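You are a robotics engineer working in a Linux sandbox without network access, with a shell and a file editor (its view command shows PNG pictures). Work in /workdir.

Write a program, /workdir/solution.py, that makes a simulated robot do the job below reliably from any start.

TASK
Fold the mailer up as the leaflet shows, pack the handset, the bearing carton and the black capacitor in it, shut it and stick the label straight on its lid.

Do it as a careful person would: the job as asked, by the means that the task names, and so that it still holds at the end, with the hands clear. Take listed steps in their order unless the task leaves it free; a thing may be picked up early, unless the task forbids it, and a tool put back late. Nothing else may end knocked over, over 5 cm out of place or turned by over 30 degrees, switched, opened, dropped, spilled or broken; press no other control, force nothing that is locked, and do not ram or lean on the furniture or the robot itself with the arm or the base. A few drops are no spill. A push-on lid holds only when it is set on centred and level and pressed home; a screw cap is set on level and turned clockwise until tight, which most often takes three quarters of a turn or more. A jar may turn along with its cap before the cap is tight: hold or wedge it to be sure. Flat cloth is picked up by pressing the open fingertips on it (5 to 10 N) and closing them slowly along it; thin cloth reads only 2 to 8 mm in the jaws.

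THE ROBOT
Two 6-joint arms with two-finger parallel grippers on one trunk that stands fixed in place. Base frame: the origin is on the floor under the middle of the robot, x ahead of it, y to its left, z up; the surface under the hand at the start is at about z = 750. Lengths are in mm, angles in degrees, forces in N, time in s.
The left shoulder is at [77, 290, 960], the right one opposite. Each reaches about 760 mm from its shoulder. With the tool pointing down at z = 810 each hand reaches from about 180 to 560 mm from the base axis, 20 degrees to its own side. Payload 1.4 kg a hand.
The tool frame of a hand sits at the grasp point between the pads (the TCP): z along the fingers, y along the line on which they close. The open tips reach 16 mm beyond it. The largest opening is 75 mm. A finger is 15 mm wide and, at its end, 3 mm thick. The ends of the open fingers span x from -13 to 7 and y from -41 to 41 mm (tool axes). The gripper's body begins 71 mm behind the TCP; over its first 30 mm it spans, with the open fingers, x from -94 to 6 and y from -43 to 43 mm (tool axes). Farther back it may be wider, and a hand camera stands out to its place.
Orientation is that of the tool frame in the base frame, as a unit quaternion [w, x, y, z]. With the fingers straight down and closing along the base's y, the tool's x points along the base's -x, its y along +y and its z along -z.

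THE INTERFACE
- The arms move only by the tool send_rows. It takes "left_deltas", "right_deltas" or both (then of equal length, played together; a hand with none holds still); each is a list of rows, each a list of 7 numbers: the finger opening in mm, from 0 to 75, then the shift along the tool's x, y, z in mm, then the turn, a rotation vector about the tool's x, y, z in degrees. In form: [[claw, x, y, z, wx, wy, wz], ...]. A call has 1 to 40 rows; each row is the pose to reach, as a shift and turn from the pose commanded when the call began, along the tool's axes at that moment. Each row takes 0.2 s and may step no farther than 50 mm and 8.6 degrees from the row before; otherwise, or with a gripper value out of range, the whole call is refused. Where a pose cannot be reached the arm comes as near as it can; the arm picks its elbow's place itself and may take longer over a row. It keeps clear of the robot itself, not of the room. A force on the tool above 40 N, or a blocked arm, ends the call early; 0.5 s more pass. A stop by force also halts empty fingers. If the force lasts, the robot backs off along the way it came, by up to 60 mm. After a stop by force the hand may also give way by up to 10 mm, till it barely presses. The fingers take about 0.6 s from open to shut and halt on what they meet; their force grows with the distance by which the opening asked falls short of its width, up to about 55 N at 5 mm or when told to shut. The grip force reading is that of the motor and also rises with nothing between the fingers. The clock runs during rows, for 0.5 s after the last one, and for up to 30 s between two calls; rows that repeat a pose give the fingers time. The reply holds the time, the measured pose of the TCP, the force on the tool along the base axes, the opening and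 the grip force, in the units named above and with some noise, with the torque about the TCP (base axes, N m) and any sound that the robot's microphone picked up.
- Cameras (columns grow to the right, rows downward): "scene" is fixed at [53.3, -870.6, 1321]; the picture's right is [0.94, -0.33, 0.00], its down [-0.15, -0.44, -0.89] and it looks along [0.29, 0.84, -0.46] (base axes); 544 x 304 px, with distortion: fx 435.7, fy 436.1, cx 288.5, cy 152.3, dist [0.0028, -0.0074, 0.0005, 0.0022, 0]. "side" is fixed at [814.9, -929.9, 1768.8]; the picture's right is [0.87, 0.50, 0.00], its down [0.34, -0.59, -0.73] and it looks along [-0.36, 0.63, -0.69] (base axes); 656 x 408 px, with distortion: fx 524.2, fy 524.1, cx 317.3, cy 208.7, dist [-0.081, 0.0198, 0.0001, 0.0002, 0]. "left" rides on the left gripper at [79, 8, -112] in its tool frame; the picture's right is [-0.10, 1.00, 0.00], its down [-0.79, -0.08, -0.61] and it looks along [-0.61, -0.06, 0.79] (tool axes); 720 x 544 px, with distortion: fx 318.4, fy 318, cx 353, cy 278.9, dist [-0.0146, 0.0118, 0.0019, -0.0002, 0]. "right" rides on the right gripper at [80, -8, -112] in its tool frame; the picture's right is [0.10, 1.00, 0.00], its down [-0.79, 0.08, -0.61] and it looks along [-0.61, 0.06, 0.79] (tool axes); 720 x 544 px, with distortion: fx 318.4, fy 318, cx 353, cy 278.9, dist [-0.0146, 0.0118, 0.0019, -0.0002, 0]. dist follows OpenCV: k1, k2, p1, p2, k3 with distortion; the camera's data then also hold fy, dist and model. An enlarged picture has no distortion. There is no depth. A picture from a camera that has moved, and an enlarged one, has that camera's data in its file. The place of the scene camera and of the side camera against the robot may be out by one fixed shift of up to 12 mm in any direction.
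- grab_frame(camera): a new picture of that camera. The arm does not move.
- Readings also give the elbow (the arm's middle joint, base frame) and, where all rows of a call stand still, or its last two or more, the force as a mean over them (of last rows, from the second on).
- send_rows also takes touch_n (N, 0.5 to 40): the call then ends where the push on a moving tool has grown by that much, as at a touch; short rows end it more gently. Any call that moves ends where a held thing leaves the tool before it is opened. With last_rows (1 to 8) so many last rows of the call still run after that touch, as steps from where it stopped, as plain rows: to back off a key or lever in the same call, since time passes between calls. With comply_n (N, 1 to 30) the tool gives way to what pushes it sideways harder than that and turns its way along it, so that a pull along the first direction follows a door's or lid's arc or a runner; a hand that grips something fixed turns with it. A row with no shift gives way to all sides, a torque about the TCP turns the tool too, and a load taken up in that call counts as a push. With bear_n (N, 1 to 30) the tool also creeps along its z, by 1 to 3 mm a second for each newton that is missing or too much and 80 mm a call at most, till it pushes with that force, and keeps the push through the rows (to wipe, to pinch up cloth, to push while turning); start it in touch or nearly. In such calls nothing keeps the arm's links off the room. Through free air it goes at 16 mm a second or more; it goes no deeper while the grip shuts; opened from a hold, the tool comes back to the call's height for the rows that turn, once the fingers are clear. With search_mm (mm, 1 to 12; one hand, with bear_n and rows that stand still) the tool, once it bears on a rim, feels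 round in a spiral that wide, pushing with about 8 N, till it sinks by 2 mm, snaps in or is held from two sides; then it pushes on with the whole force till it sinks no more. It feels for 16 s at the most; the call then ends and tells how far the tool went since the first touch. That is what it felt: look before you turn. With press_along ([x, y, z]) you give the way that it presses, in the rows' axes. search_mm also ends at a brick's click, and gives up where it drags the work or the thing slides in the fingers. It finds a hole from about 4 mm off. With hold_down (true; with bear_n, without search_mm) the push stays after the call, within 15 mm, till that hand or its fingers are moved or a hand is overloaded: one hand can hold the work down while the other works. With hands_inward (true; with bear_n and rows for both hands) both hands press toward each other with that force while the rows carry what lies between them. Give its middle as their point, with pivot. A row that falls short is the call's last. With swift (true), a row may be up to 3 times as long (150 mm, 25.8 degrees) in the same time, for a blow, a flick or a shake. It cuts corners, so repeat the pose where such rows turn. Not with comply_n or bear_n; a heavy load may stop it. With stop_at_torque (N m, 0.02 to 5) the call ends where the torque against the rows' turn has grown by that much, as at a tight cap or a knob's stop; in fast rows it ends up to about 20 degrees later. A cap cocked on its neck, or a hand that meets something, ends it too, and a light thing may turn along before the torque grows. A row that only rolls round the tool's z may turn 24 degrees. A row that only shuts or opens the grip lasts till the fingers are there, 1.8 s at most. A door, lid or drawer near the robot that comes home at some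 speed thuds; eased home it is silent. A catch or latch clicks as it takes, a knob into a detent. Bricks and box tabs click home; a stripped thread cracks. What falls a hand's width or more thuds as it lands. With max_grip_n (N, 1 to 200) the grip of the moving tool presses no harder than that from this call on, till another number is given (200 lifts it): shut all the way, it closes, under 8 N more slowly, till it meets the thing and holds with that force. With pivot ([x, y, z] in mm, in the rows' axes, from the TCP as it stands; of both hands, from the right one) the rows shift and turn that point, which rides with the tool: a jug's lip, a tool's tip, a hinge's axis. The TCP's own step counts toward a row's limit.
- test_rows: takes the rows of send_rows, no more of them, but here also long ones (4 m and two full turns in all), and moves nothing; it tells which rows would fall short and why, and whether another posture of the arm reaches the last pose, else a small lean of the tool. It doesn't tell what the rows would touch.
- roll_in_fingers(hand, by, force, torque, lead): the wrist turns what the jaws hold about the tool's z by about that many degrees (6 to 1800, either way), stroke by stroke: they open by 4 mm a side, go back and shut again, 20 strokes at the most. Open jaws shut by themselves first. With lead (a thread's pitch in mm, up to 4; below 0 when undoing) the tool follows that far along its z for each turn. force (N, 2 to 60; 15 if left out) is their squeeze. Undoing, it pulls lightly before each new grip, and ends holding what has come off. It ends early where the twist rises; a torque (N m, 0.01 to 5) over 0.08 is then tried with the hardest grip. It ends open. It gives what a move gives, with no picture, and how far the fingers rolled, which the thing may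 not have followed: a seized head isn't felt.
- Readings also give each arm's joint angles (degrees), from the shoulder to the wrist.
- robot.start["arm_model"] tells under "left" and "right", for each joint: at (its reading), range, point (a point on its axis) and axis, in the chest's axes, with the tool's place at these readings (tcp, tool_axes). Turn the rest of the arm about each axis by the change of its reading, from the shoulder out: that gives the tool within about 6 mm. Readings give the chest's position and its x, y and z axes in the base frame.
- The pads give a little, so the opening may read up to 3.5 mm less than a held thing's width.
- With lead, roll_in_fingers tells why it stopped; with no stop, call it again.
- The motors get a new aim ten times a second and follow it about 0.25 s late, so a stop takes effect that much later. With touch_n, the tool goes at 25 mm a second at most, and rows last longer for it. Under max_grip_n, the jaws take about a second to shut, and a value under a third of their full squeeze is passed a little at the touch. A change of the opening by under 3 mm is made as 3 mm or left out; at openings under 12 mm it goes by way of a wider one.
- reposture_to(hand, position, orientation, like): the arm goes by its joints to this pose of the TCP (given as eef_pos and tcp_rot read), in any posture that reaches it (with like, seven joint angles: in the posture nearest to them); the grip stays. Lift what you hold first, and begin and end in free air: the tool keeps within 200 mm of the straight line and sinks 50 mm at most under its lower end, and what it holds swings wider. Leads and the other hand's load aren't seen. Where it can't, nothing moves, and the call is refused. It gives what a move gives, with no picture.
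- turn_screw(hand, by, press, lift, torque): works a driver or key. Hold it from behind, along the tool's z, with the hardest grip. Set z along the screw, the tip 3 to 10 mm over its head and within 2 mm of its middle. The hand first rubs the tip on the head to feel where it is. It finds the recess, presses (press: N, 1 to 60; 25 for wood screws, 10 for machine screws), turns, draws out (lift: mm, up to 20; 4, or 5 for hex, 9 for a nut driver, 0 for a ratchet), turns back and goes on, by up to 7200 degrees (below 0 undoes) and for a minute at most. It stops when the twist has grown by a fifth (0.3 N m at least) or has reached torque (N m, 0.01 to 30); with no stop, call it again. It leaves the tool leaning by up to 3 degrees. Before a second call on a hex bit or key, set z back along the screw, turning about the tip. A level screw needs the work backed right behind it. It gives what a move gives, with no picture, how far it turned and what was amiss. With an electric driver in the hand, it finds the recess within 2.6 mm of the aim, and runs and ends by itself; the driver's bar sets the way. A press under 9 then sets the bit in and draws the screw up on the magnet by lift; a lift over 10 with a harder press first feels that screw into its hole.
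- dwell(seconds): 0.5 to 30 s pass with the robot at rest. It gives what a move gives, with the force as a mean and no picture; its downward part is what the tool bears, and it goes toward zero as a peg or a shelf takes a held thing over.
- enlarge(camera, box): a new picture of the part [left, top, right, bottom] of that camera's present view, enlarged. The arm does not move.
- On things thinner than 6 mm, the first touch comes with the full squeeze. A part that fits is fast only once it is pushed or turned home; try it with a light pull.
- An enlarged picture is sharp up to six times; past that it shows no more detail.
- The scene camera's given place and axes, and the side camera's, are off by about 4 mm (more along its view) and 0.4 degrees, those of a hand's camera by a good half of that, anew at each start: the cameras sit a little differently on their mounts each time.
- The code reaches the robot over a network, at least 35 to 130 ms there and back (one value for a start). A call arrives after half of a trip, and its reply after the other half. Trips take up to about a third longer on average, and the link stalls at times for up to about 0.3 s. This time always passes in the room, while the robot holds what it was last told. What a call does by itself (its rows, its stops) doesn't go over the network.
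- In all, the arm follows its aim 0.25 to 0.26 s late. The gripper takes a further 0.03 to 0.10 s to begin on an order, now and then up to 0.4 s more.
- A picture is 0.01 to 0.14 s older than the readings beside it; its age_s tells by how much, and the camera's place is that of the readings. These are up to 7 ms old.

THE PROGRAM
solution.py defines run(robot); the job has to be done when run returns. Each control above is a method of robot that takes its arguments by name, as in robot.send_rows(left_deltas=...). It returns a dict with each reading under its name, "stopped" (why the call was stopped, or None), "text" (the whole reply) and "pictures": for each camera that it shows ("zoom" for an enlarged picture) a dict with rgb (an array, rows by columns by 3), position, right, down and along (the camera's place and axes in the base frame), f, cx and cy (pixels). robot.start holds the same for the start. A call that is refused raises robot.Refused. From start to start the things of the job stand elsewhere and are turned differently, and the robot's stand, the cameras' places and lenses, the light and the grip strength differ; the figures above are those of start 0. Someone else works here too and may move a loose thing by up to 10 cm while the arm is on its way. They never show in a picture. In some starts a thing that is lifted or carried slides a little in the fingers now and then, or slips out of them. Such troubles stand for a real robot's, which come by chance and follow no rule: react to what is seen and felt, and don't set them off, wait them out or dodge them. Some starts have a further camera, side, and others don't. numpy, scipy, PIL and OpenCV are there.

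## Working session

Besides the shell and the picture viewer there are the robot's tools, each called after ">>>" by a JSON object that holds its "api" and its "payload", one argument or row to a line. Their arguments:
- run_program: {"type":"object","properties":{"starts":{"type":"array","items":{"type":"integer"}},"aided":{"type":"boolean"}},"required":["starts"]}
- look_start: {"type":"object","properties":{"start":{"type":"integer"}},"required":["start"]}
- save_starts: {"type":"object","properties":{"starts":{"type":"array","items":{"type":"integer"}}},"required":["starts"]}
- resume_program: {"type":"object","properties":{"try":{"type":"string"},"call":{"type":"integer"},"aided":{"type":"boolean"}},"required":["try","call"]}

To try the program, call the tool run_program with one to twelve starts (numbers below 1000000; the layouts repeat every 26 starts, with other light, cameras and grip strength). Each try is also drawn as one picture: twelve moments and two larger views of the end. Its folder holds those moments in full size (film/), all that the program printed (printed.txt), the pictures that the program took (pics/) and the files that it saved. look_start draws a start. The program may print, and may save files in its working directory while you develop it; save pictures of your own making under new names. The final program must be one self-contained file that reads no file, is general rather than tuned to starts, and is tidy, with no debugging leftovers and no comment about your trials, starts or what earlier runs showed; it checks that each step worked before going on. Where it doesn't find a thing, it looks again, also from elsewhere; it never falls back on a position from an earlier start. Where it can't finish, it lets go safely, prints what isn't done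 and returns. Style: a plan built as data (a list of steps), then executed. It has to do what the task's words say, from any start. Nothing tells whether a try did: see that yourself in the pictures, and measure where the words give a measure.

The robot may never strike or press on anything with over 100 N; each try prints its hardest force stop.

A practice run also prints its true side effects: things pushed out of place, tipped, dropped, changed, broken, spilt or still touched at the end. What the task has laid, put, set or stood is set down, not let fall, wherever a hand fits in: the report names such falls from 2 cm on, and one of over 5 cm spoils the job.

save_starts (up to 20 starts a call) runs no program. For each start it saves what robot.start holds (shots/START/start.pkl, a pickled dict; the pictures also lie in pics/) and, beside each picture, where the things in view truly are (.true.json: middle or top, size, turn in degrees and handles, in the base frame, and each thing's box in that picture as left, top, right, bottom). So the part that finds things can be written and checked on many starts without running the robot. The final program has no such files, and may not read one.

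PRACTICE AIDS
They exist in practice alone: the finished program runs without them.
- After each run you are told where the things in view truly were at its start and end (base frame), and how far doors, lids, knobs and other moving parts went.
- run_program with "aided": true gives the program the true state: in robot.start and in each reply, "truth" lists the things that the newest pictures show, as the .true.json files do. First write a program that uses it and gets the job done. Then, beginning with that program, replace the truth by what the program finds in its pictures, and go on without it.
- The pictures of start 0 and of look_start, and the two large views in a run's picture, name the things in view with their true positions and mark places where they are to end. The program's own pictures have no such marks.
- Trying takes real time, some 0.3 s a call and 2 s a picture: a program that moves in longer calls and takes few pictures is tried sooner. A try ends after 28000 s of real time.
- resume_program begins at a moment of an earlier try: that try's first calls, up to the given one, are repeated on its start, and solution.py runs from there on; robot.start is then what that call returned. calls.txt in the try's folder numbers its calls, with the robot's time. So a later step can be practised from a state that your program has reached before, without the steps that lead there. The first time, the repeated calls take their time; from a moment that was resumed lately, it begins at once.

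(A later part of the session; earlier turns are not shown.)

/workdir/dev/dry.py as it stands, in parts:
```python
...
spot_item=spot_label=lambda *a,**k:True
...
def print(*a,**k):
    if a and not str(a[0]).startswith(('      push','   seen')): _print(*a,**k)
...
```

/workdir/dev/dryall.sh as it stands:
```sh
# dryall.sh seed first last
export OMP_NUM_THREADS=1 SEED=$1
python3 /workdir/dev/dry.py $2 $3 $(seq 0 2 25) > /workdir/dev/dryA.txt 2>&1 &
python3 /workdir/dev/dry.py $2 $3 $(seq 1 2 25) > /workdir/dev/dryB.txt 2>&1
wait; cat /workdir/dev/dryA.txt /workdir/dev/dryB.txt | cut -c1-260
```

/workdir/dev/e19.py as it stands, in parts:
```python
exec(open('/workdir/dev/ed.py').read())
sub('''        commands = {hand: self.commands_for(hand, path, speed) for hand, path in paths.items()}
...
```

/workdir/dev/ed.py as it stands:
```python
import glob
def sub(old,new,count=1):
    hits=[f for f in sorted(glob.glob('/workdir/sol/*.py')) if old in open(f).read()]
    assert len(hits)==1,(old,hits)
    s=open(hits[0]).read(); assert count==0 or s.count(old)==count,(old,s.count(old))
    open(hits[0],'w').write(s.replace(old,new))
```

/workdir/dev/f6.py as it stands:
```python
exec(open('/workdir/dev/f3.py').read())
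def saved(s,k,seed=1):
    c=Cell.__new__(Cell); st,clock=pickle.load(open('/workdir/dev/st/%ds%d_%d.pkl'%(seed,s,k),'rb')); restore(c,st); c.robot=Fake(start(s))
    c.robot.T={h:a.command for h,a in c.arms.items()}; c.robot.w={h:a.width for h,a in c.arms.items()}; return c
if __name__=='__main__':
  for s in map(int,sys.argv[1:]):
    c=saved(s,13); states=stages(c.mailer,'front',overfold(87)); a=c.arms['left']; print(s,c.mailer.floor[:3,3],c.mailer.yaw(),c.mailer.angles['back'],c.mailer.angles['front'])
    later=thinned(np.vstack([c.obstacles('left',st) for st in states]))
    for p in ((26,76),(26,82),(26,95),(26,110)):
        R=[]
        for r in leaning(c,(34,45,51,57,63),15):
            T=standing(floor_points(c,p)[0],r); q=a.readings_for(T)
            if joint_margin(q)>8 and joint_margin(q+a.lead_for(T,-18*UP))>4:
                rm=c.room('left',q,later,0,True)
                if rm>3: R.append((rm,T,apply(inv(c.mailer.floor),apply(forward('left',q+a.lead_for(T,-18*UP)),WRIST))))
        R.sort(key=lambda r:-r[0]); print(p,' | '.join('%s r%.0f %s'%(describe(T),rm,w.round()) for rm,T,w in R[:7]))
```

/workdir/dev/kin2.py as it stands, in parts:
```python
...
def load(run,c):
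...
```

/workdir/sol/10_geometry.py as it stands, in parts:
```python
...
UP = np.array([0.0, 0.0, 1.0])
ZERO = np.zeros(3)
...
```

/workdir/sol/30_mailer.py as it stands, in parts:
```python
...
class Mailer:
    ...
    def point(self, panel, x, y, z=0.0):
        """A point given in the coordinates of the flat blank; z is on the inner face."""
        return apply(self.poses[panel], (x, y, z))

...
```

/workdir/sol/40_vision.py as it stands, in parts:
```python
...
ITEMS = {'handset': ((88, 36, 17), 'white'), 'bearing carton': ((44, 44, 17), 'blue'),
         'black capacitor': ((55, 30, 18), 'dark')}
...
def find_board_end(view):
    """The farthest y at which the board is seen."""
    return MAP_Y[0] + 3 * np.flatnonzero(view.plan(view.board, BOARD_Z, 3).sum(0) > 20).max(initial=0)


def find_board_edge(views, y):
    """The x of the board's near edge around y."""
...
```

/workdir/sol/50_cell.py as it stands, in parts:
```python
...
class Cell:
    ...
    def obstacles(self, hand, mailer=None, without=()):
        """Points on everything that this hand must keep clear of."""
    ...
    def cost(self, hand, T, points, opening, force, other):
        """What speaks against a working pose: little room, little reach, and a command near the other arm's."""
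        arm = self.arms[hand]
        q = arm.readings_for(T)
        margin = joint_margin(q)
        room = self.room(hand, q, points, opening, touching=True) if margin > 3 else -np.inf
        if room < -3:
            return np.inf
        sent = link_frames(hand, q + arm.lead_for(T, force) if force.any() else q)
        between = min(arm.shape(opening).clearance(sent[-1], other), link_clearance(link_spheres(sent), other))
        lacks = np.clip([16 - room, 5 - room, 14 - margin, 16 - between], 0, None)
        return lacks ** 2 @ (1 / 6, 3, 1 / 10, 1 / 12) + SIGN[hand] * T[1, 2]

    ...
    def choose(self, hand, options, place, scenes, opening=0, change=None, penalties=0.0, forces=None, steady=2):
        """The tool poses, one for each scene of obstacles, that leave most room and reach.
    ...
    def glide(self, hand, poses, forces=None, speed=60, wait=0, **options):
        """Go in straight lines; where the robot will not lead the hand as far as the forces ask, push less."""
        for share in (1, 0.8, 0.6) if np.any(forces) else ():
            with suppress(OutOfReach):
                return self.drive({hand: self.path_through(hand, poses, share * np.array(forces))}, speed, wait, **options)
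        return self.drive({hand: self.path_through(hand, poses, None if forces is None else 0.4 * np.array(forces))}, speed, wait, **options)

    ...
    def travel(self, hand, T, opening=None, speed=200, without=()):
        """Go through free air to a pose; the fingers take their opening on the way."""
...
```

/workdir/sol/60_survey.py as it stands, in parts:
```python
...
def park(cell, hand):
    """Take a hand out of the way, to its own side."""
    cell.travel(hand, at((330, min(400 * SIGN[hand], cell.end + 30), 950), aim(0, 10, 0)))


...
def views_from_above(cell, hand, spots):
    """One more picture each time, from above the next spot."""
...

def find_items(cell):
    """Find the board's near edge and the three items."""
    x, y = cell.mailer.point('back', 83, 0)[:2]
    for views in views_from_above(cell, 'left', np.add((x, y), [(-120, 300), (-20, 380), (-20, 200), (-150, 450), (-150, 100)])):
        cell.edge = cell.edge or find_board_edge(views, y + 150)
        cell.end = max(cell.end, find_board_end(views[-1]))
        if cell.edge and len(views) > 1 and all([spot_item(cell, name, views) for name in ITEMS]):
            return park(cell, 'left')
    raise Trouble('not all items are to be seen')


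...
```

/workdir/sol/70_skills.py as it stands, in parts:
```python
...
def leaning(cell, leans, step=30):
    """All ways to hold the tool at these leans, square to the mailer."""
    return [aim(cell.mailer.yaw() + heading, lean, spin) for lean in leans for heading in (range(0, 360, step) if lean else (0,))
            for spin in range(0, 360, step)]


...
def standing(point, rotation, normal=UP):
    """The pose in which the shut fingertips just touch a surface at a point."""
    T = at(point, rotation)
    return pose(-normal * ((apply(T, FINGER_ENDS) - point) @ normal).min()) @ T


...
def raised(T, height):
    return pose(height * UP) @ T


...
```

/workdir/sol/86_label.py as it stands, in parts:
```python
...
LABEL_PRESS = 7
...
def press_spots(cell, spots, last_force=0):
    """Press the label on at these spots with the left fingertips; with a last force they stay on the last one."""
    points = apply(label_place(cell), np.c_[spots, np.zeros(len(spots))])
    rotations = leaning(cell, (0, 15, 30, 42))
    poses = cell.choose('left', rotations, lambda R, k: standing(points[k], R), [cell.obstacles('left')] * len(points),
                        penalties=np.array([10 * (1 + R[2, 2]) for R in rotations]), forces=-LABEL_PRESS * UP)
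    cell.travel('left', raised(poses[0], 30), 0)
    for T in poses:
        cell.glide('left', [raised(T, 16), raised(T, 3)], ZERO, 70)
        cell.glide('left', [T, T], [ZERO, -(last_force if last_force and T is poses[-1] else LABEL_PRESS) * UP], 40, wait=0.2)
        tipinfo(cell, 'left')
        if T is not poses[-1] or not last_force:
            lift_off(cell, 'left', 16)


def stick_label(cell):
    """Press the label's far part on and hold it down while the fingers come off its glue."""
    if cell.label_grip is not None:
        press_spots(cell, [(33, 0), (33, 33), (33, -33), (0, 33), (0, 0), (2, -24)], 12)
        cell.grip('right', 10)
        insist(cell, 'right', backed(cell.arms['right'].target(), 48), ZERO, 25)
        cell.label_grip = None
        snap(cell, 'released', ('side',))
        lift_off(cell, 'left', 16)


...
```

View /workdir/dev/m.png

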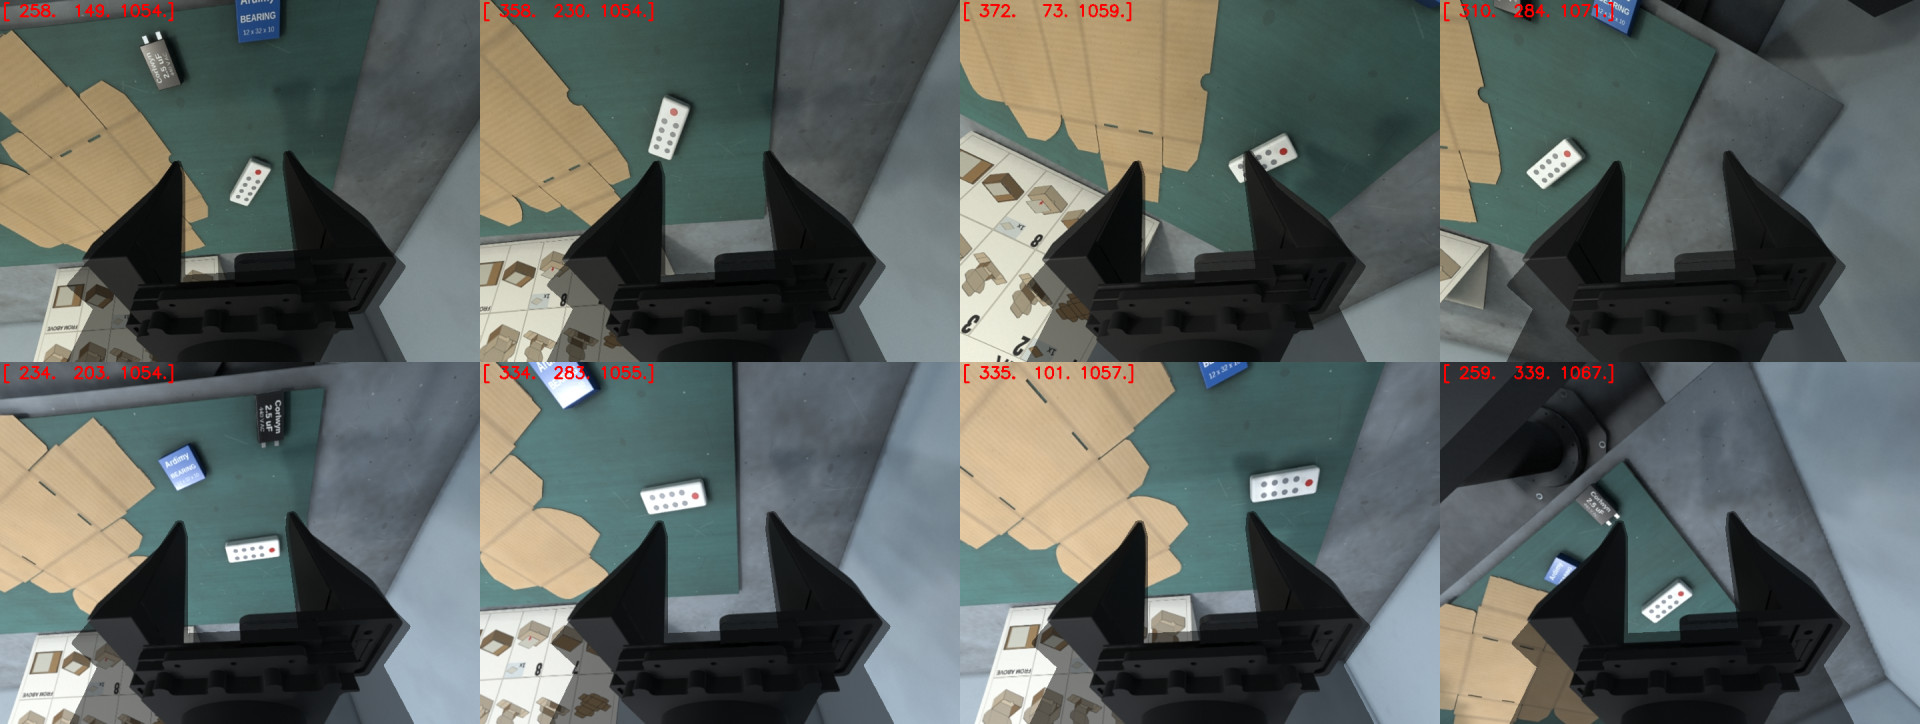

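```bash
cd /workdir && cat > dev/e20.py <<'E'
exec(open('/workdir/dev/ed.py').read())
sub('''def find_items(cell):
    """Find the board's near edge and the three items."""
    x, y = cell.mailer.point('back', 83, 0)[:2]
    for views in views_from_above(cell, 'left', np.add((x, y), [(-120, 300), (-20, 380), (-20, 200), (-150, 450), (-150, 100)])):
        cell.edge = cell.edge or find_board_edge(views, y + 150)
        cell.end = max(cell.end, find_board_end(views[-1]))
        if cell.edge and len(views) > 1 and all([spot_item(cell, name, views) for name in ITEMS]):
            return park(cell, 'left')
''','''def search_spots(cell):
    """Beside the blank till the board's near edge is known, then all over the board's left part."""
    for shift in ((-140, 300), (-220, 220), (-60, 380)):
        if cell.edge is None:
            yield cell.mailer.point('back', 83, 0)[:2] + shift
    if cell.edge is not None:
        yield from np.add((cell.edge, cell.end), [(55, -170), (170, -130), (40, -70), (40, -280), (200, -260)])


def find_items(cell):
    """Find the board's near edge, its left end and the three items."""
    for views in views_from_above(cell, 'left', search_spots(cell)):
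        cell.edge = cell.edge or find_board_edge(views, cell.mailer.floor[1, 3] + 150)
        cell.end = max(cell.end, find_board_end(views[-1]))
        if len(views) > 1 and cell.edge and all([spot_item(cell, name, views) or spot_item(cell, name, views[-1:]) for name in ITEMS]):
            return park(cell, 'left')
''')
E
python3 dev/e20.py; cat dev/dry.py | cut -c1-220; (bash dev/dryall.sh 1 14 56 > dev/dry_rest.txt 2>&1 &)
```

```text
# dry.py first_step last_step layouts...   kinematic dry run without physics or pictures
exec(open('/workdir/dev/lib.py').read())
_layout,_P=pickle.load(open('/workdir/dev/sph9.pkl','rb'))
_X=np.array([(x,sg*y,z,r) for (l,kind),(x,y,z,r) in zip(_layout,_P) for sg in ((1,-1) if kind else (0,))]); _L=np.array([l if l<6 or sg>0 else 7 for l,kind in _layout for sg in ((1,-1) if kind else (0,))])
def arm_gap(P,w):
    C=[]
    for h in HANDS:
        F=list(link_frames(h,inverse(h,P[h]))); sg=SIGN[h]; M=np.diag([1,sg,1,1.]); A=np.array([f@M for f in F+[F[5]@pose((0,sg*w[h]/2,0)),F[5]@pose((0,-sg*w[h]/2,0))]])
        C.append(np.einsum('sij,sj->si',A[_L,:3],np.c_[_X[:,:3],np.ones(len(_X))]))
    return (np.linalg.norm(C[0][:,None]-C[1],axis=2)-_X[:,3][:,None]-_X[:,3]).min()
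class Fake:
    Refused=KeyError
    n=0; clock=0; truth=None
    def __init__(s,st): s.start=st; s.T={h:rpose(st,h) for h in HANDS}; s.w={h:75 for h in HANDS}
    def reply(s):
        r={'stopped':None,'text':'','heard':'click'}
        for h in HANDS:
            q=Rotation.from_matrix(s.T[h][:3,:3]).as_quat(); r[h+'_eef_pos']=s.T[h][:3,3]; r[h+'_tcp_rot']=q[[3,0,1,2]]; r[h+'_gripper_width']=s.w[h]; r[h+'_ft_force']=[0,0,0]
        return r
    def test_rows(s,**k):
        n=len(next(iter(k.values())))
        for i in range(n):
            P={h:s.T[h]@pose(k[h+'_deltas'][i][1:4],turn(k[h+'_deltas'][i][4:7])) if h+'_deltas' in k else s.T[h] for h in HANDS}
            w={h:k[h+'_deltas'][i][0] if h+'_deltas' in k else s.w[h] for h in HANDS}
            if arm_gap(P,w)<0: s.refusals+=1; return {'text':'falls short: row %d (other arm)'%(i+1)}
        return {'text':'every row'}
    refusals=0
    def dwell(s,seconds): s.clock+=seconds; return s.reply()
    def send_rows(s,**k):
        s.n+=1
        for h in HANDS:
            if h+'_deltas' in k:
                rows=k[h+'_deltas']; P=[np.eye(4)]+[pose(d[1:4],turn(d[4:7])) for d in rows]
                g=np.array([gap(a,b) for a,b in zip(P,P[1:])]); assert (g.max(0)<(50,8.6)).all(),g
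                s.T[h]=s.T[h]@P[-1]; n=len(rows)
                s.w[h]=rows[-1][0] or (1.5 if k.get('max_grip_n',0)>=15 or s.w[h]==1.5 else 0)
        s.clock+=.2*n+.7
        return s.reply()
def fake_cell(s):
    T=things(s); c=Cell(Fake(start(s))); M=T['mailer']; c.mailer=Mailer(lying(*M['centre'][:2],M['yaw']+90)); L=T['label']['centre']
    c.label=pose(L); c.edge=L[0]-178.; c.end=L[1]+760.; c.unseen=np.zeros((0,3))
    c.items={n:pose((*T[n]['centre'][:2],BOARD_Z),rz(T[n]['yaw']+(90 if n=='handset' else 0))) for n in ITEMS}
    if SEED:
        f=sorted(glob.glob('/workdir/runs/07[67]_start*/ck03.pkl')); A=pickle.load(open(f[RNG.integers(len(f))],'rb'))['state']['arms']
        for h in HANDS: c.arms[h].errors=A[h]['errors']
        c.mailer=c.mailer.moved(pose((*RNG.normal(0,4,2),0))); c.edge+=RNG.normal(0,3); c.end-=RNG.uniform(0,25)
    for h in ('right','left'): park(c,h)
    return c
SEED=int(os.environ.get('SEED',0)); RNG=np.random.default_rng(SEED)
def look(s,cams,ad=None,floor_doubt=FLAT_ON_BOARD):
    if not SEED: return
    import inspect
    who=inspect.stack()[1].function; m=s.mailer; N=RNG.normal
    if who=='approach': return
    amp={'look_at_flat_blank':(2.5,1),'raise_back_wall':(5,2.5),'raise_front_wall':(3,1.5),'roll_side':(2,1),'shift_box':(2.5,1.5),'release_box':(2,1),'carry_blank':(3,1.5)}.get(who,(.7,.3))
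    d=N(0,amp[0],2); a=N(0,amp[1])
    if who=='raise_back_wall': d+=(7,0); a+=3.5
    m=m.moved(pose((*d,0))@about(m.floor[:3,3],rz(a)))
    if who=='tip_blank': m=m.moved(about((s.edge,0,BOARD_Z),ry(N(0,2))))
    if who=='carry_blank': m=m.folded({'front':m.angles['front']+N(-2,2.5)})
    if who=='raise_back_wall': m=m.folded({'back':86+N(0,2),'lid':abs(4+N(0,2)),'left wing':abs(N(8,6))})
    if who=='fold_over':
        p=[n for n in ad if ad[n]==14][0]; m=m.folded({p:m.angles[p]+N(-1.5,2)})
        if p=='left back ear': m=m.folded({'back':m.angles['back']-abs(N(0,6))})
    s.mailer=m
Cell.look=look
snap=tipinfo=report=lab=lambda *a,**k:0
Cell.view=lambda s,c:None
refind_block=lambda v,size,T,*a:(T,1)
match_solid=lambda *a:1
spot_item=spot_label=lambda *a,**k:True
label_offset=lambda *a:np.eye(4)
_lib=look_into_box
def look_into_box(c,n):
    import inspect
    _lib(c,n)
_aside=set_aside
def set_aside(c,n,*a):
    p=c.items[n][:2,3]; _aside(c,n,*a); print('    aside',n,bool(a),p,c.items[n][:2,3],round(yaw_of(c.items[n])))
_print=print
def print(*a,**k):
    if a and not str(a[0]).startswith(('      push','   seen')): _print(*a,**k)
_grip=Cell.grip
def grip(s,hand,opening,force=200,wait=0.6):
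    w=_grip(s,hand,opening,force,wait)
    if force==ITEM_GRIP: return ITEMS[min(s.items,key=lambda n:np.linalg.norm(s.items[n][:3,3]-s.arms[hand].tip()))][0][1]-1
    return max(w,1.5)
Cell.grip=grip
_note=Cell.note
def note(s,r):
    _note(s,r)
    for a in s.arms.values():
        if getattr(a,'goal',None) is not None: a.joints=a.goal
    return r
Cell.note=note
Cell.miss=lambda s,h:np.zeros(3)
def describe(T,M=None):
    z=T[:3,2]; lean=np.degrees(np.arccos(-z[2])); hd=np.degrees(np.arctan2(z[1],z[0])) if lean>1 else 0
    return 'h%.0f l%.0f s%.0f'%(hd,lean,yaw_of(pose(rotation=aim(hd,lean,0).T@T[:3,:3]))*-1)
_choose=Cell.choose; SHOTS=[]
def choose(s,hand,options,place,scenes,opening=0,change=None,penalties=0.,forces=None,steady=2):
    k=dict(change=change,penalties=penalties,forces=forces,steady=steady)
    a=s.arms[hand]; O=np.broadcast_to(opening,len(scenes))
    try: P=_choose(s,hand,options,place,scenes,opening,**k)
    except Trouble:
        if VERBOSE:
            pen=np.broadcast_to(k.get('penalties',0.),(len(scenes),len(options)))
            for j,c in enumerate(scenes):
                Ts=[T for i,o in enumerate(options) if np.isfinite(pen[j,i]) for T in [place(o,j)] if T is not None]
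                R=[(s.room(hand,q,c,O[j],True),joint_margin(q),T) for T in Ts for q in [a.readings_for(T)] if joint_margin(q)>3]; R.sort(key=lambda r:-r[0])
                print('      scene',j,'allowed',len(Ts),'reach',len(R),'room',sum(r[0]>3 for r in R),['%s r%.0f m%.0f'%(describe(r[2]),r[0],r[1]) for r in R[:4]])
        raise
    if VERBOSE:
        print('    ',hand[0],' | '.join('%s r%.0f m%.0f'%(describe(T),s.room(hand,a.readings_for(T),c,o,True),joint_margin(a.readings_for(T))) for T,c,o in zip(P,scenes,O)))
    SHOTS.append([(hand,T,c,o) for T,c,o in zip(P,scenes,O)])
    return P
Cell.choose=choose
def draw(c,hand,T,cloud,opening,eye=(-500,-600,600),centre=None,W=500,f=1100):
    a=c.arms[hand]; centre=c.mailer.floor[:3,3]+(0,0,70) if centre is None else centre; z=-unit(eye); x=unit(np.cross(z,UP)); C=pose(centre+eye,np.array([x,np.cross(z,x),z]).T)
    v=View.__new__(View); v.camera=C; v.focal=np.array([f,f]); v.centre=np.array([W/2,W*.4]); v.lens=np.zeros(5); im=np.full((int(W*.8),W,3),255,np.uint8)
    for P,col in ((SHELF,(200,200,200)),(cloud,(40,110,190)),(spaced((c.edge,-500,762),(c.edge,500,762),4),(0,160,0))):
        for u in v.project(P): cv2.circle(im,(int(u[0]),int(u[1])),1,col,-1)
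    for part in a.shape(opening).parts: cv2.polylines(im,[cv2.convexHull(v.project(apply(T,part)).astype(np.int32))],True,(0,0,0),1)
    cv2.polylines(im,[v.project(np.array([F[:3,3] for F in a.frames(a.readings_for(T))[:5]])).astype(np.int32)],False,(200,0,0),2)
    return im
VERBOSE=False
FLAT=[(st[0].__name__,*st) for S in PLAN for st in S.steps]
def dry(s,k0,k1,prepare=None):
    global RNG; RNG=np.random.default_rng([SEED,s,k0])
    t=time.time(); os.makedirs('/workdir/dev/st',exist_ok=True)
    if k0>3:
        f='/workdir/dev/st/'+str(SEED)+'s%d_%d.pkl'%(s,k0)
        if not os.path.exists(f): print(s,'no state'); return
        c=Cell.__new__(Cell); st,clock=pickle.load(open(f,'rb')); restore(c,st); c.robot=Fake(start(s)); c.robot.clock=clock
        c.robot.T={h:a.command for h,a in c.arms.items()}; c.robot.w={h:a.width for h,a in c.arms.items()}
    else: c=fake_cell(s)
    if prepare: prepare(c)
    for k,(what,action,*args) in list(enumerate(FLAT))[k0:k1+1]:
        if VERBOSE: print('  ',k,what)
        try: action(c,*args)
        except Trouble as e:
            print(s,'FAILED',k,what,e,[f.name for f in traceback.extract_tb(e.__traceback__)][1:],c.mailer.floor[:2,3],round(c.mailer.yaw()),flush=True)
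            for f in glob.glob('/workdir/dev/st/'+str(SEED)+'s%d_*.pkl'%s):
                if int(f[:-4].split('_')[-1])>k: os.remove(f)
            return c
        pickle.dump((state_of(c),c.robot.clock),open('/workdir/dev/st/'+str(SEED)+'s%d_%d.pkl'%(s,k+1),'wb'))
    print(s,'ok t%.0f cpu %.0f refusals %d'%(c.robot.clock,time.time()-t,c.robot.refusals),c.mailer.floor[:3,3],round(c.mailer.yaw()),flush=True); return c
if __name__=='__main__':
    L=[int(a) for a in sys.argv[3:]] or range(26); VERBOSE=len(L)<4
    for s in L: dry(s,int(sys.argv[1]),int(sys.argv[2]))
```

```bash
cd /workdir && sleep 570; cat dev/dryA.txt dev/dryB.txt | cut -c1-220
```

```text
    aside handset False [257. 289.] [410. 250.] 90
0 ok t788 cpu 44 refusals 0 [432.4 -19.5 762.8] 0
2 ok t822 cpu 43 refusals 0 [421.7  -2.1 762.8] 0
4 ok t789 cpu 47 refusals 0 [426.3   5.7 762.8] 4
6 ok t783 cpu 44 refusals 0 [428.7   2.  762.8] 3
8 ok t836 cpu 46 refusals 0 [426.   -6.6 762.8] -1
10 ok t832 cpu 45 refusals 0 [423.6 -18.  762.8] -1
12 ok t831 cpu 44 refusals 0 [423.  -59.4 762.8] 0
14 ok t797 cpu 43 refusals 1 [427.5   2.  762.8] -3
16 ok t805 cpu 43 refusals 1 [429.9  26.6 762.8] 0
    aside black capacitor False [281. 225.] [335. 295.] 90
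18 ok t827 cpu 45 refusals 1 [428.7   8.6 762.8] -1
    aside black capacitor False [275. 238.] [410. 145.] 90
20 ok t826 cpu 44 refusals 0 [423.5 -41.1 762.8] -7
22 ok t789 cpu 41 refusals 0 [432.9  -4.3 762.8] 3
24 ok t815 cpu 44 refusals 0 [442.7   2.  762.8] 1
1 FAILED 53 stick_label falls short: row 6 (other arm) ['stick_label', 'insist', 'glide', 'drive'] [417.9  -1.1] 0
    aside black capacitor False [239. 320.] [455. 295.] 90
3 ok t801 cpu 43 refusals 0 [424.7  10.  762.8] 1
5 ok t771 cpu 44 refusals 0 [418.8 -23.4 762.8] -1
7 ok t807 cpu 46 refusals 0 [420.  -28.2 762.8] -1
9 FAILED 53 stick_label falls short: row 1 (other arm) ['stick_label', 'grip', 'grip', 'drive'] [419.4   0.9] 1
11 ok t838 cpu 46 refusals 0 [426.6  -2.5 762.8] -1
13 ok t819 cpu 42 refusals 0 [424.    4.4 762.8] 2
    aside handset False [304. 232.] [410. 295.] 90
15 ok t809 cpu 45 refusals 0 [436.9   1.7 762.8] -1
17 ok t849 cpu 44 refusals 0 [423.7   1.8 762.8] 1
19 ok t808 cpu 42 refusals 0 [427.4 -19.6 762.8] 5
21 FAILED 49 shut_lid falls short: row 1 (other arm) ['shut_lid', 'bring_to', 'turn_on', 'push_through', 'glide', 'drive'] [423.1  -5.4] -2
23 ok t817 cpu 41 refusals 0 [430.   -1.1 762.8] -2
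25 ok t823 cpu 43 refusals 0 [424.3   2.  762.8] -3
```

```bash
cd /workdir && (SEED=1 OMP_NUM_THREADS=1 python3 dev/f10.py 49 53 $(seq 0 2 25) > dev/A.txt 2>&1 &  SEED=1 OMP_NUM_THREADS=1 python3 dev/f10.py 49 53 $(seq 1 2 25) > dev/B.txt 2>&1; wait); cat dev/A.txt dev/B.txt | awk '/^[0-9]/{n=0; printf "%s:", $1} {if(n>0 && n<3 && substr($1,2)+0<12)print; n++}' | cut -c1-150
```

```text
0:    g11 lower_lid:108 L5:[-95. -46. -66.] R3:[  96.  -17. -100.] | h-33 l54 s-60 | h29 l61 s60
2:4:    g10 turn_on:86 L5:[ -7. -57. -67.] R6:[-62.  26. -31.] | h-90 l45 s64 | h37 l34 s57
    g11 turn_on:86 L7:[ -5. -13.  14.] R6:[-5. 13. 14.] | h-90 l45 s65 | h37 l34 s57
6:    g8 press_spots:118 L5:[  96.    0. -119.] R5:[ -7. -57. -67.] | h-104 l10 s170 | h40 l60 s-117
    g9 stick_label:129 L5:[  96.    0. -119.] R7:[ -6. -19. -21.] | h-115 l9 s-179 | h40 l61 s-116
8:    g8 press_spots:118 L5:[  96.    0. -119.] R5:[ -7. -57. -67.] | h-106 l10 s170 | h38 l60 s-117
    g9 stick_label:129 L5:[  96.    0. -119.] R7:[ -6. -19. -21.] | h-117 l9 s-179 | h38 l61 s-117
10:    g8 stick_label:129 L5:[  96.    0. -119.] R7:[ -6. -19. -21.] | h-116 l9 s-179 | h38 l60 s-116
    g8 press_spots:118 L5:[  96.    0. -119.] R5:[ -7. -57. -67.] | h-105 l10 s170 | h38 l60 s-117
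12:14:16:18:    g3 shut_lid:134 L5:[  96.    0. -119.] R5:[ -7.  57. -67.] | h-89 l27 s144 | h1 l48 s89
    g8 press_spots:118 L7:[ -6. -19. -21.] R7:[ -5. -13.  14.] | h-86 l28 s22 | h36 l58 s-110
20:22:    g6 shut_lid:134 L5:[ -7. -57. -67.] R6:[-62.  26. -31.] | h-88 l43 s61 | h34 l30 s60
    g7 turn_on:86 L5:[ -7. -57. -67.] R6:[-62.  26. -31.] | h-88 l43 s61 | h34 l31 s60
24:1:    g-5 stick_label:129 L5:[ -7. -57. -67.] R7:[ -5. -13.  14.] | h-65 l8 s35 | h40 l56 s-113
    g1 stick_label:128 L5:[ -7. -57. -67.] R7:[ -6. -19. -21.] | h-65 l8 s35 | h40 l55 s-113
3:    g10 turn_on:86 L5:[ -7. -57. -67.] R6:[-62.  26. -31.] | h-93 l45 s64 | h33 l33 s57
    g10 turn_on:86 L7:[ -5. -13.  14.] R6:[-5. 13. 14.] | h-93 l45 s65 | h33 l33 s57
5:7:    g7 stick_label:129 L5:[  96.    0. -119.] R7:[ -6. -19. -21.] | h-118 l9 s-178 | h37 l60 s-116
    g9 press_spots:118 L5:[  96.    0. -119.] R5:[ -7. -57. -67.] | h-104 l11 s167 | h37 l60 s-117
9:    g8 press_spots:118 L7:[ -6. -19. -21.] R7:[ -5. -13.  14.] | h-84 l28 s22 | h38 l58 s-110
    g8 turn_on:86 L7:[ -6. -19. -21.] R6:[-5. 13. 14.] | h-88 l42 s54 | h31 l34 s63
11:13:    g10 turn_on:86 L7:[ -5. -13.  14.] R6:[-5. 13. 14.] | h-92 l44 s66 | h30 l34 s61
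    g11 turn_on:86 L7:[ -5. -13.  14.] R6:[-5. 13. 14.] | h-92 l44 s66 | h30 l34 s61
15:    g8 turn_on:86 L7:[ -6. -19. -21.] R6:[-5. 13. 14.] | h-90 l42 s55 | h28 l34 s63
    g11 turn_on:86 L7:[ -6. -19. -21.] R6:[-5. 13. 14.] | h-90 l43 s55 | h28 l34 s63
17:    g1 stick_label:129 L5:[ -7. -57. -67.] R7:[ -5. -13.  14.] | h-71 l8 s44 | h39 l54 s-112
    g4 stick_label:128 L5:[ -7. -57. -67.] R7:[ -6. -19. -21.] | h-71 l8 s44 | h39 l54 s-112
19:21:    g-4 turn_on:86 L5:[ -7.  57. -67.] R6:[-62.  26. -31.] | h-91 l12 s143 | h0 l47 s89
    g-2 turn_on:86 L5:[ -7.  57. -67.] R6:[-62.  26. -31.] | h-90 l12 s142 | h0 l47 s89
23:25:    g1 stick_label:129 L5:[ -7. -57. -67.] R7:[ -5. -13.  14.] | h-68 l9 s39 | h38 l53 s-115
    g2 press_spots:118 L7:[ -5. -13.  14.] R7:[ -5. -13.  14.] | h-60 l15 s32 | h38 l52 s-115
```

```bash
cd /workdir && python3 -c "
import pickle,numpy as np
l,P=pickle.load(open('dev/sph9.pkl','rb'))
for a,p in zip(l,P): print(a,np.round(p,1))
"; ls -t dev/*.py | head -30 | tr '\n' ' '; grep -l sph9 dev/*.py; grep -n "sent_cloud\|arm_cloud" sol/*.py
```

```text
(1, 0) [  1.1   0.  254.2  49. ]
(2, 0) [89.7  0.  68.2 25.8]
(2, 0) [158.1   0.   64.   11. ]
(2, 0) [182.4   0.   59.1  23.9]
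(2, 0) [259.7   0.   57.8  37. ]
(3, 0) [ 10.4   0.  -51.1  27.1]
(3, 0) [ 55.3   0.  -85.4  23.1]
(3, 1) [ 91.3  14.9 -52.8  12.7]
(3, 1) [  96.1   16.5 -100.1    8.3]
(4, 0) [ -4.    0.  -27.6  19.4]
(5, 1) [-95.1  45.9 -66.1   6.3]
(5, 1) [-59.7  50.1 -78.7   5.6]
(5, 1) [ -7.2  56.8 -66.5   5. ]
(5, 0) [  37.4    0.  -115.3    8.3]
(5, 0) [  95.7    0.  -119.3    9.4]
(6, 1) [-62.1  26.3 -30.5   5.3]
(6, 1) [-26.   12.7 -37.4   4.1]
(6, 1) [ -6.3  18.6 -20.6   4. ]
(6, 1) [-4.6 12.6 14.3  5.9]
dev/e20.py dev/f13.py dev/f12.py dev/e19.py dev/e18.py dev/e17.py dev/f11.py dev/f10.py dev/f5.py dev/e16.py dev/f9.py dev/dry.py dev/e15.py dev/f8.py dev/f7.py dev/e14.py dev/f6.py dev/e13.py dev/harness.py dev/e12.py dev/f3.py dev/e11.py dev/f4.py dev/pr10.py dev/pr9.py dev/f2.py dev/f1.py dev/tr.py dev/pr6.py dev/pr5.py dev/dry.py
dev/pr9.py
sol/20_arm.py:147:def arm_cloud(frames, shape):
sol/20_arm.py:211:        return arm_cloud(self.frames(self.joints if q is None else q), self.shape(opening))
sol/20_arm.py:213:    def sent_cloud(self):
sol/20_arm.py:215:        return arm_cloud(link_frames(self.hand, self.goal + self.lead), self.shape())
sol/50_cell.py:119:        other = NOTHING if forces is None else self.arms[OTHER[hand]].sent_cloud()
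```

```bash
cd /workdir && cat > dev/e21.py <<'E'
exec(open('/workdir/dev/ed.py').read())
sub('''14 - margin, 16 - between], 0, None)
        return lacks ** 2 @ (1 / 6, 3, 1 / 10, 1 / 12)''','''14 - margin, 26 - between], 0, None)
        return lacks ** 2 @ (1 / 6, 3, 1 / 10, 1 / 16)''')
sub('''    rotations = leaning(cell, (0, 15, 30, 42))
    poses = cell.choose('left', rotations, lambda R, k: standing(points[k], R), [cell.obstacles('left')] * len(points),
                        penalties=np.array([10 * (1 + R[2, 2]) for R in rotations]), forces=-LABEL_PRESS * UP)
    cell.travel('left', raised(poses[0], 30), 0)
    for T in poses:
        cell.glide('left', [raised(T, 16), raised(T, 3)], ZERO, 70)
        cell.glide('left', [T, T], [ZERO, -(last_force if last_force and T is poses[-1] else LABEL_PRESS) * UP], 40, wait=0.2)
''','''    rotations, forces = leaning(cell, (0, 15, 30, 42)), np.outer([LABEL_PRESS] * (len(spots) - 1) + [max(LABEL_PRESS, last_force)], -UP)
    poses = cell.choose('left', rotations, lambda R, k: standing(points[k], R), [cell.obstacles('left')] * len(points),
                        penalties=np.array([10 * (1 + R[2, 2]) for R in rotations]), forces=forces)
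    cell.travel('left', raised(poses[0], 30), 0)
    for T, force in zip(poses, forces):
        cell.glide('left', [raised(T, 16), raised(T, 3)], ZERO, 70)
        cell.glide('left', [T, T], [ZERO, force], 40, wait=0.2)
''')
E
python3 dev/e21.py;  (SEED=1 OMP_NUM_THREADS=1 python3 dev/f10.py 49 53 $(seq 0 2 25) > dev/A.txt 2>&1 &  SEED=1 OMP_NUM_THREADS=1 python3 dev/f10.py 49 53 $(seq 1 2 25) > dev/B.txt 2>&1; wait); cat dev/A.txt dev/B.txt | awk '/^[0-9]/{n=0; printf "%s:", $1} {if(n>0 && n<2 && substr($1,2)+0<12)print; n++}' | cut -c1-150
```

```text
0:    g11 lower_lid:108 L5:[-95. -46. -66.] R3:[  96.  -17. -100.] | h-33 l54 s-60 | h29 l61 s60
2:    g10 press_spots:118 L7:[ -6. -19. -21.] R6:[-5. 13. 14.] | h-89 l31 s31 | h36 l60 s68
4:    g10 turn_on:86 L5:[ -7. -57. -67.] R6:[-62.  26. -31.] | h-90 l45 s64 | h37 l34 s57
6:    g2 turn_on:86 L5:[ -7.  57. -67.] R6:[-62.  26. -31.] | h-94 l14 s160 | h6 l48 s80
8:10:12:14:16:18:    g8 press_spots:118 L7:[ -6. -19. -21.] R7:[ -5. -13.  14.] | h-86 l28 s22 | h36 l58 s-110
20:22:24:    g10 press_spots:118 L7:[ -6. -19. -21.] R7:[ -5. -13.  14.] | h-89 l30 s33 | h36 l59 s-110
1:3:5:7:9:    g8 press_spots:118 L7:[ -6. -19. -21.] R7:[ -5. -13.  14.] | h-84 l28 s22 | h38 l58 s-110
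11:13:15:17:    g1 stick_label:129 L5:[ -7. -57. -67.] R7:[ -5. -13.  14.] | h-71 l8 s44 | h39 l54 s-112
19:21:23:25:    g-2 press_spots:118 L7:[ -5. -13.  14.] R7:[ -5. -13.  14.] | h-91 l30 s33 | h38 l52 s-115
```

```bash
cd /workdir && grep -n "26 - between" sol/50_cell.py | cut -c1-80 && sed -i 's/(0, 0), (2, -24)\], 12)/(0, 0), (6, -20)], 12)/' sol/86_label.py && grep -n "press_spots(cell, \[(33" sol/86_label.py && cat mk.py | head -40 && (bash dev/dryall.sh 2 3 56 > dev/dry_rest.txt 2>&1 &) ; python3 mk.py && python3 -c "import ast;ast.parse(open('/workdir/solution.py').read())" && wc -l solution.py
```

```text
94:        lacks = np.clip([16 - room, 5 - room, 14 - margin, 26 - between], 0, 
127:        press_spots(cell, [(33, 0), (33, 33), (33, -33), (0, 33), (0, 0), (6, -20)], 12)
"""mk.py [final] [stop=K] [from=RUNDIR:K] [extra.py ...] -> solution.py"""
import sys,glob,pickle,re
a=sys.argv[1:]; out='\n\n'.join(open(f).read() for f in sorted(glob.glob('/workdir/sol/*.py')))
if 'final' in a:
    out=''.join(l for l in out.splitlines(True) if not re.match(r"\s+(snap\(|tipinfo\(|report\(|print\('   )",l))
else:
    o=dict(x.split('=') for x in a if '=' in x); R=None
    if 'from' in o:
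        r,k=o['from'].split(':'); R=(r,int(k)); f='/workdir/runs/%s/ck%02d.pkl'%R
        print('resume try',r,'call',pickle.load(open(f,'rb'))['n'])
    out+=open('/workdir/dev/harness.py').read()+'\nRESUME=%r\nSTOP=%s\nTRIES=%s\n'%(R,o.get('stop'),o.get('tries',2))
    for x in a:
        if x.endswith('.py'): out+=open(x).read()
compile(out,'s','exec'); open('/workdir/solution.py','w').write(out)
2908 solution.py
```

>>> {"api": "run_program", "payload": {
  "starts": [2,4,6,8,9,10,12,15,18,20,21,24],
  "aided": true
}}

```text
start 2: the program ran to its end; ended at 699 s after 749 calls; force stops 0; side effects: none; picture: runs/080_start2/film.png
truly, at the start (base frame, mm): mailer middle [437.0, 60.0, 763.0], turned -90.0 degrees; handset middle [535.0, 362.0, 770.0], turned 74.0 degrees; mailer inside top [441.0, 60.0, 764.0], turned -90.0 degrees; bearing carton middle [411.0, 329.0, 770.0], turned -4.0 degrees; black capacitor middle [346.0, 245.0, 771.0], turned -116.0 degrees; label middle [477.0, -260.0, 837.0], turned -90.0 degrees; mailer right front ear middle [352.0, -48.0, 763.0], turned to -0.0 degrees (shut 90.0, open 0.0); mailer left front ear middle [352.0, 168.0, 763.0], turned to -0.0 degrees (shut 90.0, open 0.0); mailer front wall middle [350.0, 60.0, 763.0], turned to 0.0 degrees (shut 90.0, open 0.0); mailer left inner wall middle [437.0, 243.0, 763.0], turned to -0.0 degrees (shut 90.0, open 0.0); mailer left wall top middle [437.0, 210.0, 763.0], turned to -0.0 degrees (shut 90.0, open 0.0); mailer left outer wall middle [437.0, 177.0, 763.0], turned to 0.0 degrees (shut 90.0, open 0.0); mailer right outer wall middle [437.0, -57.0, 763.0], turned to 0.0 degrees (shut 90.0, open 0.0); mailer right wall top middle [437.0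, -90.0, 763.0], turned to -0.0 degrees (shut 90.0, open 0.0); mailer right inner wall middle [437.0, -123.0, 763.0], turned to -0.0 degrees (shut 90.0, open 0.0); mailer left back ear middle [522.0, 168.0, 763.0], turned to 0.0 degrees (shut 90.0, open 0.0)
truly, at the end (base frame, mm): mailer middle [435.0, 52.0, 763.0], turned -90.0 degrees; handset middle [535.0, 362.0, 770.0], turned 74.0 degrees; mailer inside top [439.0, 52.0, 764.0], turned -90.0 degrees; bearing carton middle [411.0, 329.0, 770.0], turned -4.0 degrees; black capacitor middle [407.0, 424.0, 771.0], turned -90.0 degrees; label middle [477.0, -260.0, 837.0], turned -90.0 degrees; mailer left inner wall middle [435.0, 189.0, 808.0], turned to 76.5 degrees (shut 90.0, open 0.0); label feeder middle [510.0, -260.0, 799.0], turned -90.0 degrees; mailer left wall top middle [435.0, 200.0, 779.0], turned to 24.9 degrees (shut 90.0, open 0.0); mailer left lid wing middle [486.0, 147.0, 881.0], turned to 41.6 degrees (shut 90.0, open 0.0); mailer left front ear middle [401.0, 137.0, 795.0], turned to 87.8 degrees (shut 90.0, open 0.0); mailer left outer wall middle [435.0, 168.0, 770.0], turned to 13.2 degrees (shut 90.0, open 0.0); mailer left back ear middle [470.0, 136.0, 795.0], turned to 87.8 degrees (shut 90.0, open 0.0); mailer right inner wall middle [435.0, -131.0, 765.0], turned to 1.2 degrees (shut 90.0, open 0.0); mailer right wall top middle [435.0, -98.0, 763.0], turned to 1.1 degrees (shut 90.0, open 0.0); mailer front wall middle [376.0, 52.0, 793.0], turned to 83.3 degrees (shut 90.0, open 0.0)
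truly, parts that move: mailer right front ear turns from 90 (shut) to 0 (open) degrees: -0 at the start, -1 to 2.7 on the way, -0.5 at the end; mailer left front ear turns from 90 (shut) to 0 (open) degrees: -0 at the start, -6.4 to 154.6 on the way, 87.8 at the end; mailer front wall turns from 90 (shut) to 0 (open) degrees: 0 at the start, -7.3 to 143.5 on the way, 83.3 at the end; mailer left inner wall turns from 90 (shut) to 0 (open) degrees: -0 at the start, -0 to 131 on the way, 76.5 at the end; mailer left wall top turns from 90 (shut) to 0 (open) degrees: -0 at the start, -0 to 53.2 on the way, 24.9 at the end; mailer left outer wall turns from 90 (shut) to 0 (open) degrees: 0 at the start, -0.5 to 90.8 on the way, 13.2 at the end; mailer right outer wall turns from 90 (shut) to 0 (open) degrees: 0 at the start, 0 to 3.3 on the way, 0.2 at the end; mailer right wall top turns from 90 (shut) to 0 (open) degrees: -0 at the start, -0 to 4.9 on the way, 1.1 at the end
Trying to fold the left ears in and roll the left wall over them: stopped in row 3 (left hand): the held thing left the tool; the commanded pose is no
Trying to fold the left ears in and roll the left wall over them: the tabs do not click into the floor
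Not done: fold the left ears in and roll the left wall over them; let the box go; fold the right ears in and roll the right wall over them; draw the b

start 4: the program ran to its end; ended at 305 s after 309 calls; force stops 0; side effects: none; picture: runs/080_start4/film.png
truly, at the start (base frame, mm): mailer middle [437.0, 10.0, 763.0], turned -90.0 degrees; handset middle [420.0, 396.0, 770.0], turned -44.0 degrees; mailer inside top [441.0, 10.0, 764.0], turned -90.0 degrees; bearing carton middle [320.0, 214.0, 770.0], turned 106.0 degrees; black capacitor middle [486.0, 304.0, 771.0], turned -36.0 degrees; label middle [477.0, -310.0, 837.0], turned -90.0 degrees; mailer right front ear middle [352.0, -98.0, 763.0], turned to -0.0 degrees (shut 90.0, open 0.0); mailer front wall middle [350.0, 10.0, 763.0], turned to 0.0 degrees (shut 90.0, open 0.0); mailer left front ear middle [352.0, 118.0, 763.0], turned to -0.0 degrees (shut 90.0, open 0.0); mailer left inner wall middle [437.0, 193.0, 763.0], turned to -0.0 degrees (shut 90.0, open 0.0); mailer left wall top middle [437.0, 160.0, 763.0], turned to -0.0 degrees (shut 90.0, open 0.0); mailer left outer wall middle [437.0, 127.0, 763.0], turned to 0.0 degrees (shut 90.0, open 0.0); mailer right outer wall middle [437.0, -107.0, 763.0], turned to 0.0 degrees (shut 90.0, open 0.0); mailer right wall top middle [437.0, -140.0, 763.0], turned to -0.0 degrees (shut 90.0, open 0.0); mailer right inner wall middle [437.0, -173.0, 763.0], turned to -0.0 degrees (shut 90.0, open 0.0); mailer left back ear middle [522.0, 118.0, 763.0], turned to 0.0 degrees (shut 90.0, open 0.0)
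truly, at the end (base frame, mm): mailer middle [431.0, 15.0, 763.0], turned -80.0 degrees; handset middle [420.0, 396.0, 770.0], turned -44.0 degrees; mailer inside top [435.0, 16.0, 764.0], turned -80.0 degrees; bearing carton middle [319.0, 214.0, 770.0], turned 105.0 degrees; black capacitor middle [486.0, 304.0, 771.0], turned -36.0 degrees; label middle [477.0, -310.0, 837.0], turned -90.0 degrees; label feeder middle [510.0, -310.0, 799.0], turned -90.0 degrees; mailer left inner wall middle [399.0, 196.0, 763.0], turned to 0.0 degrees (shut 90.0, open 0.0); mailer left wall top middle [405.0, 163.0, 763.0], turned to -0.0 degrees (shut 90.0, open 0.0); mailer left lid wing middle [474.0, 125.0, 881.0], turned to 1.9 degrees (shut 90.0, open 0.0); mailer right inner wall middle [463.0, -165.0, 765.0], turned to 1.1 degrees (shut 90.0, open 0.0); mailer left outer wall middle [411.0, 131.0, 763.0], turned to 0.0 degrees (shut 90.0, open 0.0); mailer left back ear middle [471.0, 132.0, 792.0], turned to -1.2 degrees (shut 90.0, open 0.0); mailer left front ear middle [333.0, 108.0, 778.0], turned to 0.1 degrees (shut 90.0, open 0.0); mailer right front ear middle [370.0, -105.0, 778.0], turned to -1.3 degrees (shut 90.0, open 0.0); mailer right wall top middle [458.0, -133.0, 763.0], turned to 1.1 degrees (shut 90.0, open 0.0)
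truly, parts that move: mailer right front ear turns from 90 (shut) to 0 (open) degrees: -0 at the start, -2 to 2.8 on the way, -1.3 at the end; mailer front wall turns from 90 (shut) to 0 (open) degrees: 0 at the start, -6 to 70.5 on the way, 30.7 at the end; mailer left front ear turns from 90 (shut) to 0 (open) degrees: -0 at the start, -0 to 0.1 on the way, 0.1 at the end; mailer left inner wall turns from 90 (shut) to 0 (open) degrees: -0 at the start, -0 to -0 on the way, 0 at the end; mailer left wall top turns from 90 (shut) to 0 (open) degrees: -0 at the start, -0 to -0 on the way, -0 at the end; mailer left outer wall turns from 90 (shut) to 0 (open) degrees: 0 at the start, -0.4 to 0.5 on the way, 0 at the end; mailer right outer wall turns from 90 (shut) to 0 (open) degrees: 0 at the start, 0 to 3.2 on the way, 0.4 at the end; mailer right wall top turns from 90 (shut) to 0 (open) degrees: -0 at the start, -0 to 1.2 on the way, 1.1 at the end
Trying to fold the front wall up: the right hand has no room for its work
Trying to fold the front wall up: the right hand has no room for its work
Not done: fold the front wall up; fold the left ears in and roll the left wall over them; let the box go; fold the right ears in and roll the right wa

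start 6: the program ran to its end; ended at 245 s after 253 calls; force stops 0; side effects: none; picture: runs/080_start6/film.png
truly, at the start (base frame, mm): mailer middle [387.0, 60.0, 763.0], turned -90.0 degrees; handset middle [479.0, 408.0, 770.0], turned -83.0 degrees; mailer inside top [391.0, 60.0, 764.0], turned -90.0 degrees; bearing carton middle [259.0, 366.0, 770.0], turned -27.0 degrees; black capacitor middle [326.0, 442.0, 771.0], turned 18.0 degrees; label middle [427.0, -260.0, 837.0], turned -90.0 degrees; label feeder middle [460.0, -260.0, 799.0], turned -90.0 degrees; mailer left inner wall middle [387.0, 243.0, 763.0], turned to -0.0 degrees (shut 90.0, open 0.0); mailer left wall top middle [387.0, 210.0, 763.0], turned to -0.0 degrees (shut 90.0, open 0.0); mailer left front ear middle [302.0, 168.0, 763.0], turned to -0.0 degrees (shut 90.0, open 0.0); mailer left outer wall middle [387.0, 177.0, 763.0], turned to 0.0 degrees (shut 90.0, open 0.0); mailer right inner wall middle [387.0, -123.0, 763.0], turned to -0.0 degrees (shut 90.0, open 0.0); mailer left back ear middle [472.0, 168.0, 763.0], turned to 0.0 degrees (shut 90.0, open 0.0); mailer front wall middle [300.0, 60.0, 763.0], turned to 0.0 degrees (shut 90.0, open 0.0); mailer right wall top middle [387.0, -90.0, 763.0], turned to -0.0 degrees (shut 90.0, open 0.0); mailer right front ear middle [302.0, -48.0, 763.0], turned to -0.0 degrees (shut 90.0, open 0.0)
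truly, at the end (base frame, mm): mailer middle [337.0, 68.0, 763.0], turned -93.0 degrees; handset middle [479.0, 408.0, 770.0], turned -83.0 degrees; mailer inside top [341.0, 68.0, 764.0], turned -93.0 degrees; bearing carton middle [259.0, 366.0, 770.0], turned -27.0 degrees; black capacitor middle [326.0, 442.0, 771.0], turned 18.0 degrees; label middle [427.0, -260.0, 837.0], turned -90.0 degrees; label feeder middle [460.0, -260.0, 799.0], turned -90.0 degrees; mailer left inner wall middle [347.0, 251.0, 763.0], turned to 0.0 degrees (shut 90.0, open 0.0); mailer left wall top middle [345.0, 218.0, 763.0], turned to -0.0 degrees (shut 90.0, open 0.0); mailer left outer wall middle [343.0, 185.0, 763.0], turned to 0.1 degrees (shut 90.0, open 0.0); mailer left front ear middle [258.0, 181.0, 764.0], turned to 0.1 degrees (shut 90.0, open 0.0); mailer left back ear middle [428.0, 171.0, 763.0], turned to -0.0 degrees (shut 90.0, open 0.0); mailer right inner wall middle [327.0, -115.0, 764.0], turned to 0.5 degrees (shut 90.0, open 0.0); new armature middle [519.0, -660.0, 828.0], turned -90.0 degrees; mailer left lid wing middle [516.0, 159.0, 768.0], turned to 11.9 degrees (shut 90.0, open 0.0); mailer right wall top middle [328.0, -82.0, 763.0], turned to 0.6 degrees (shut 90.0, open 0.0)
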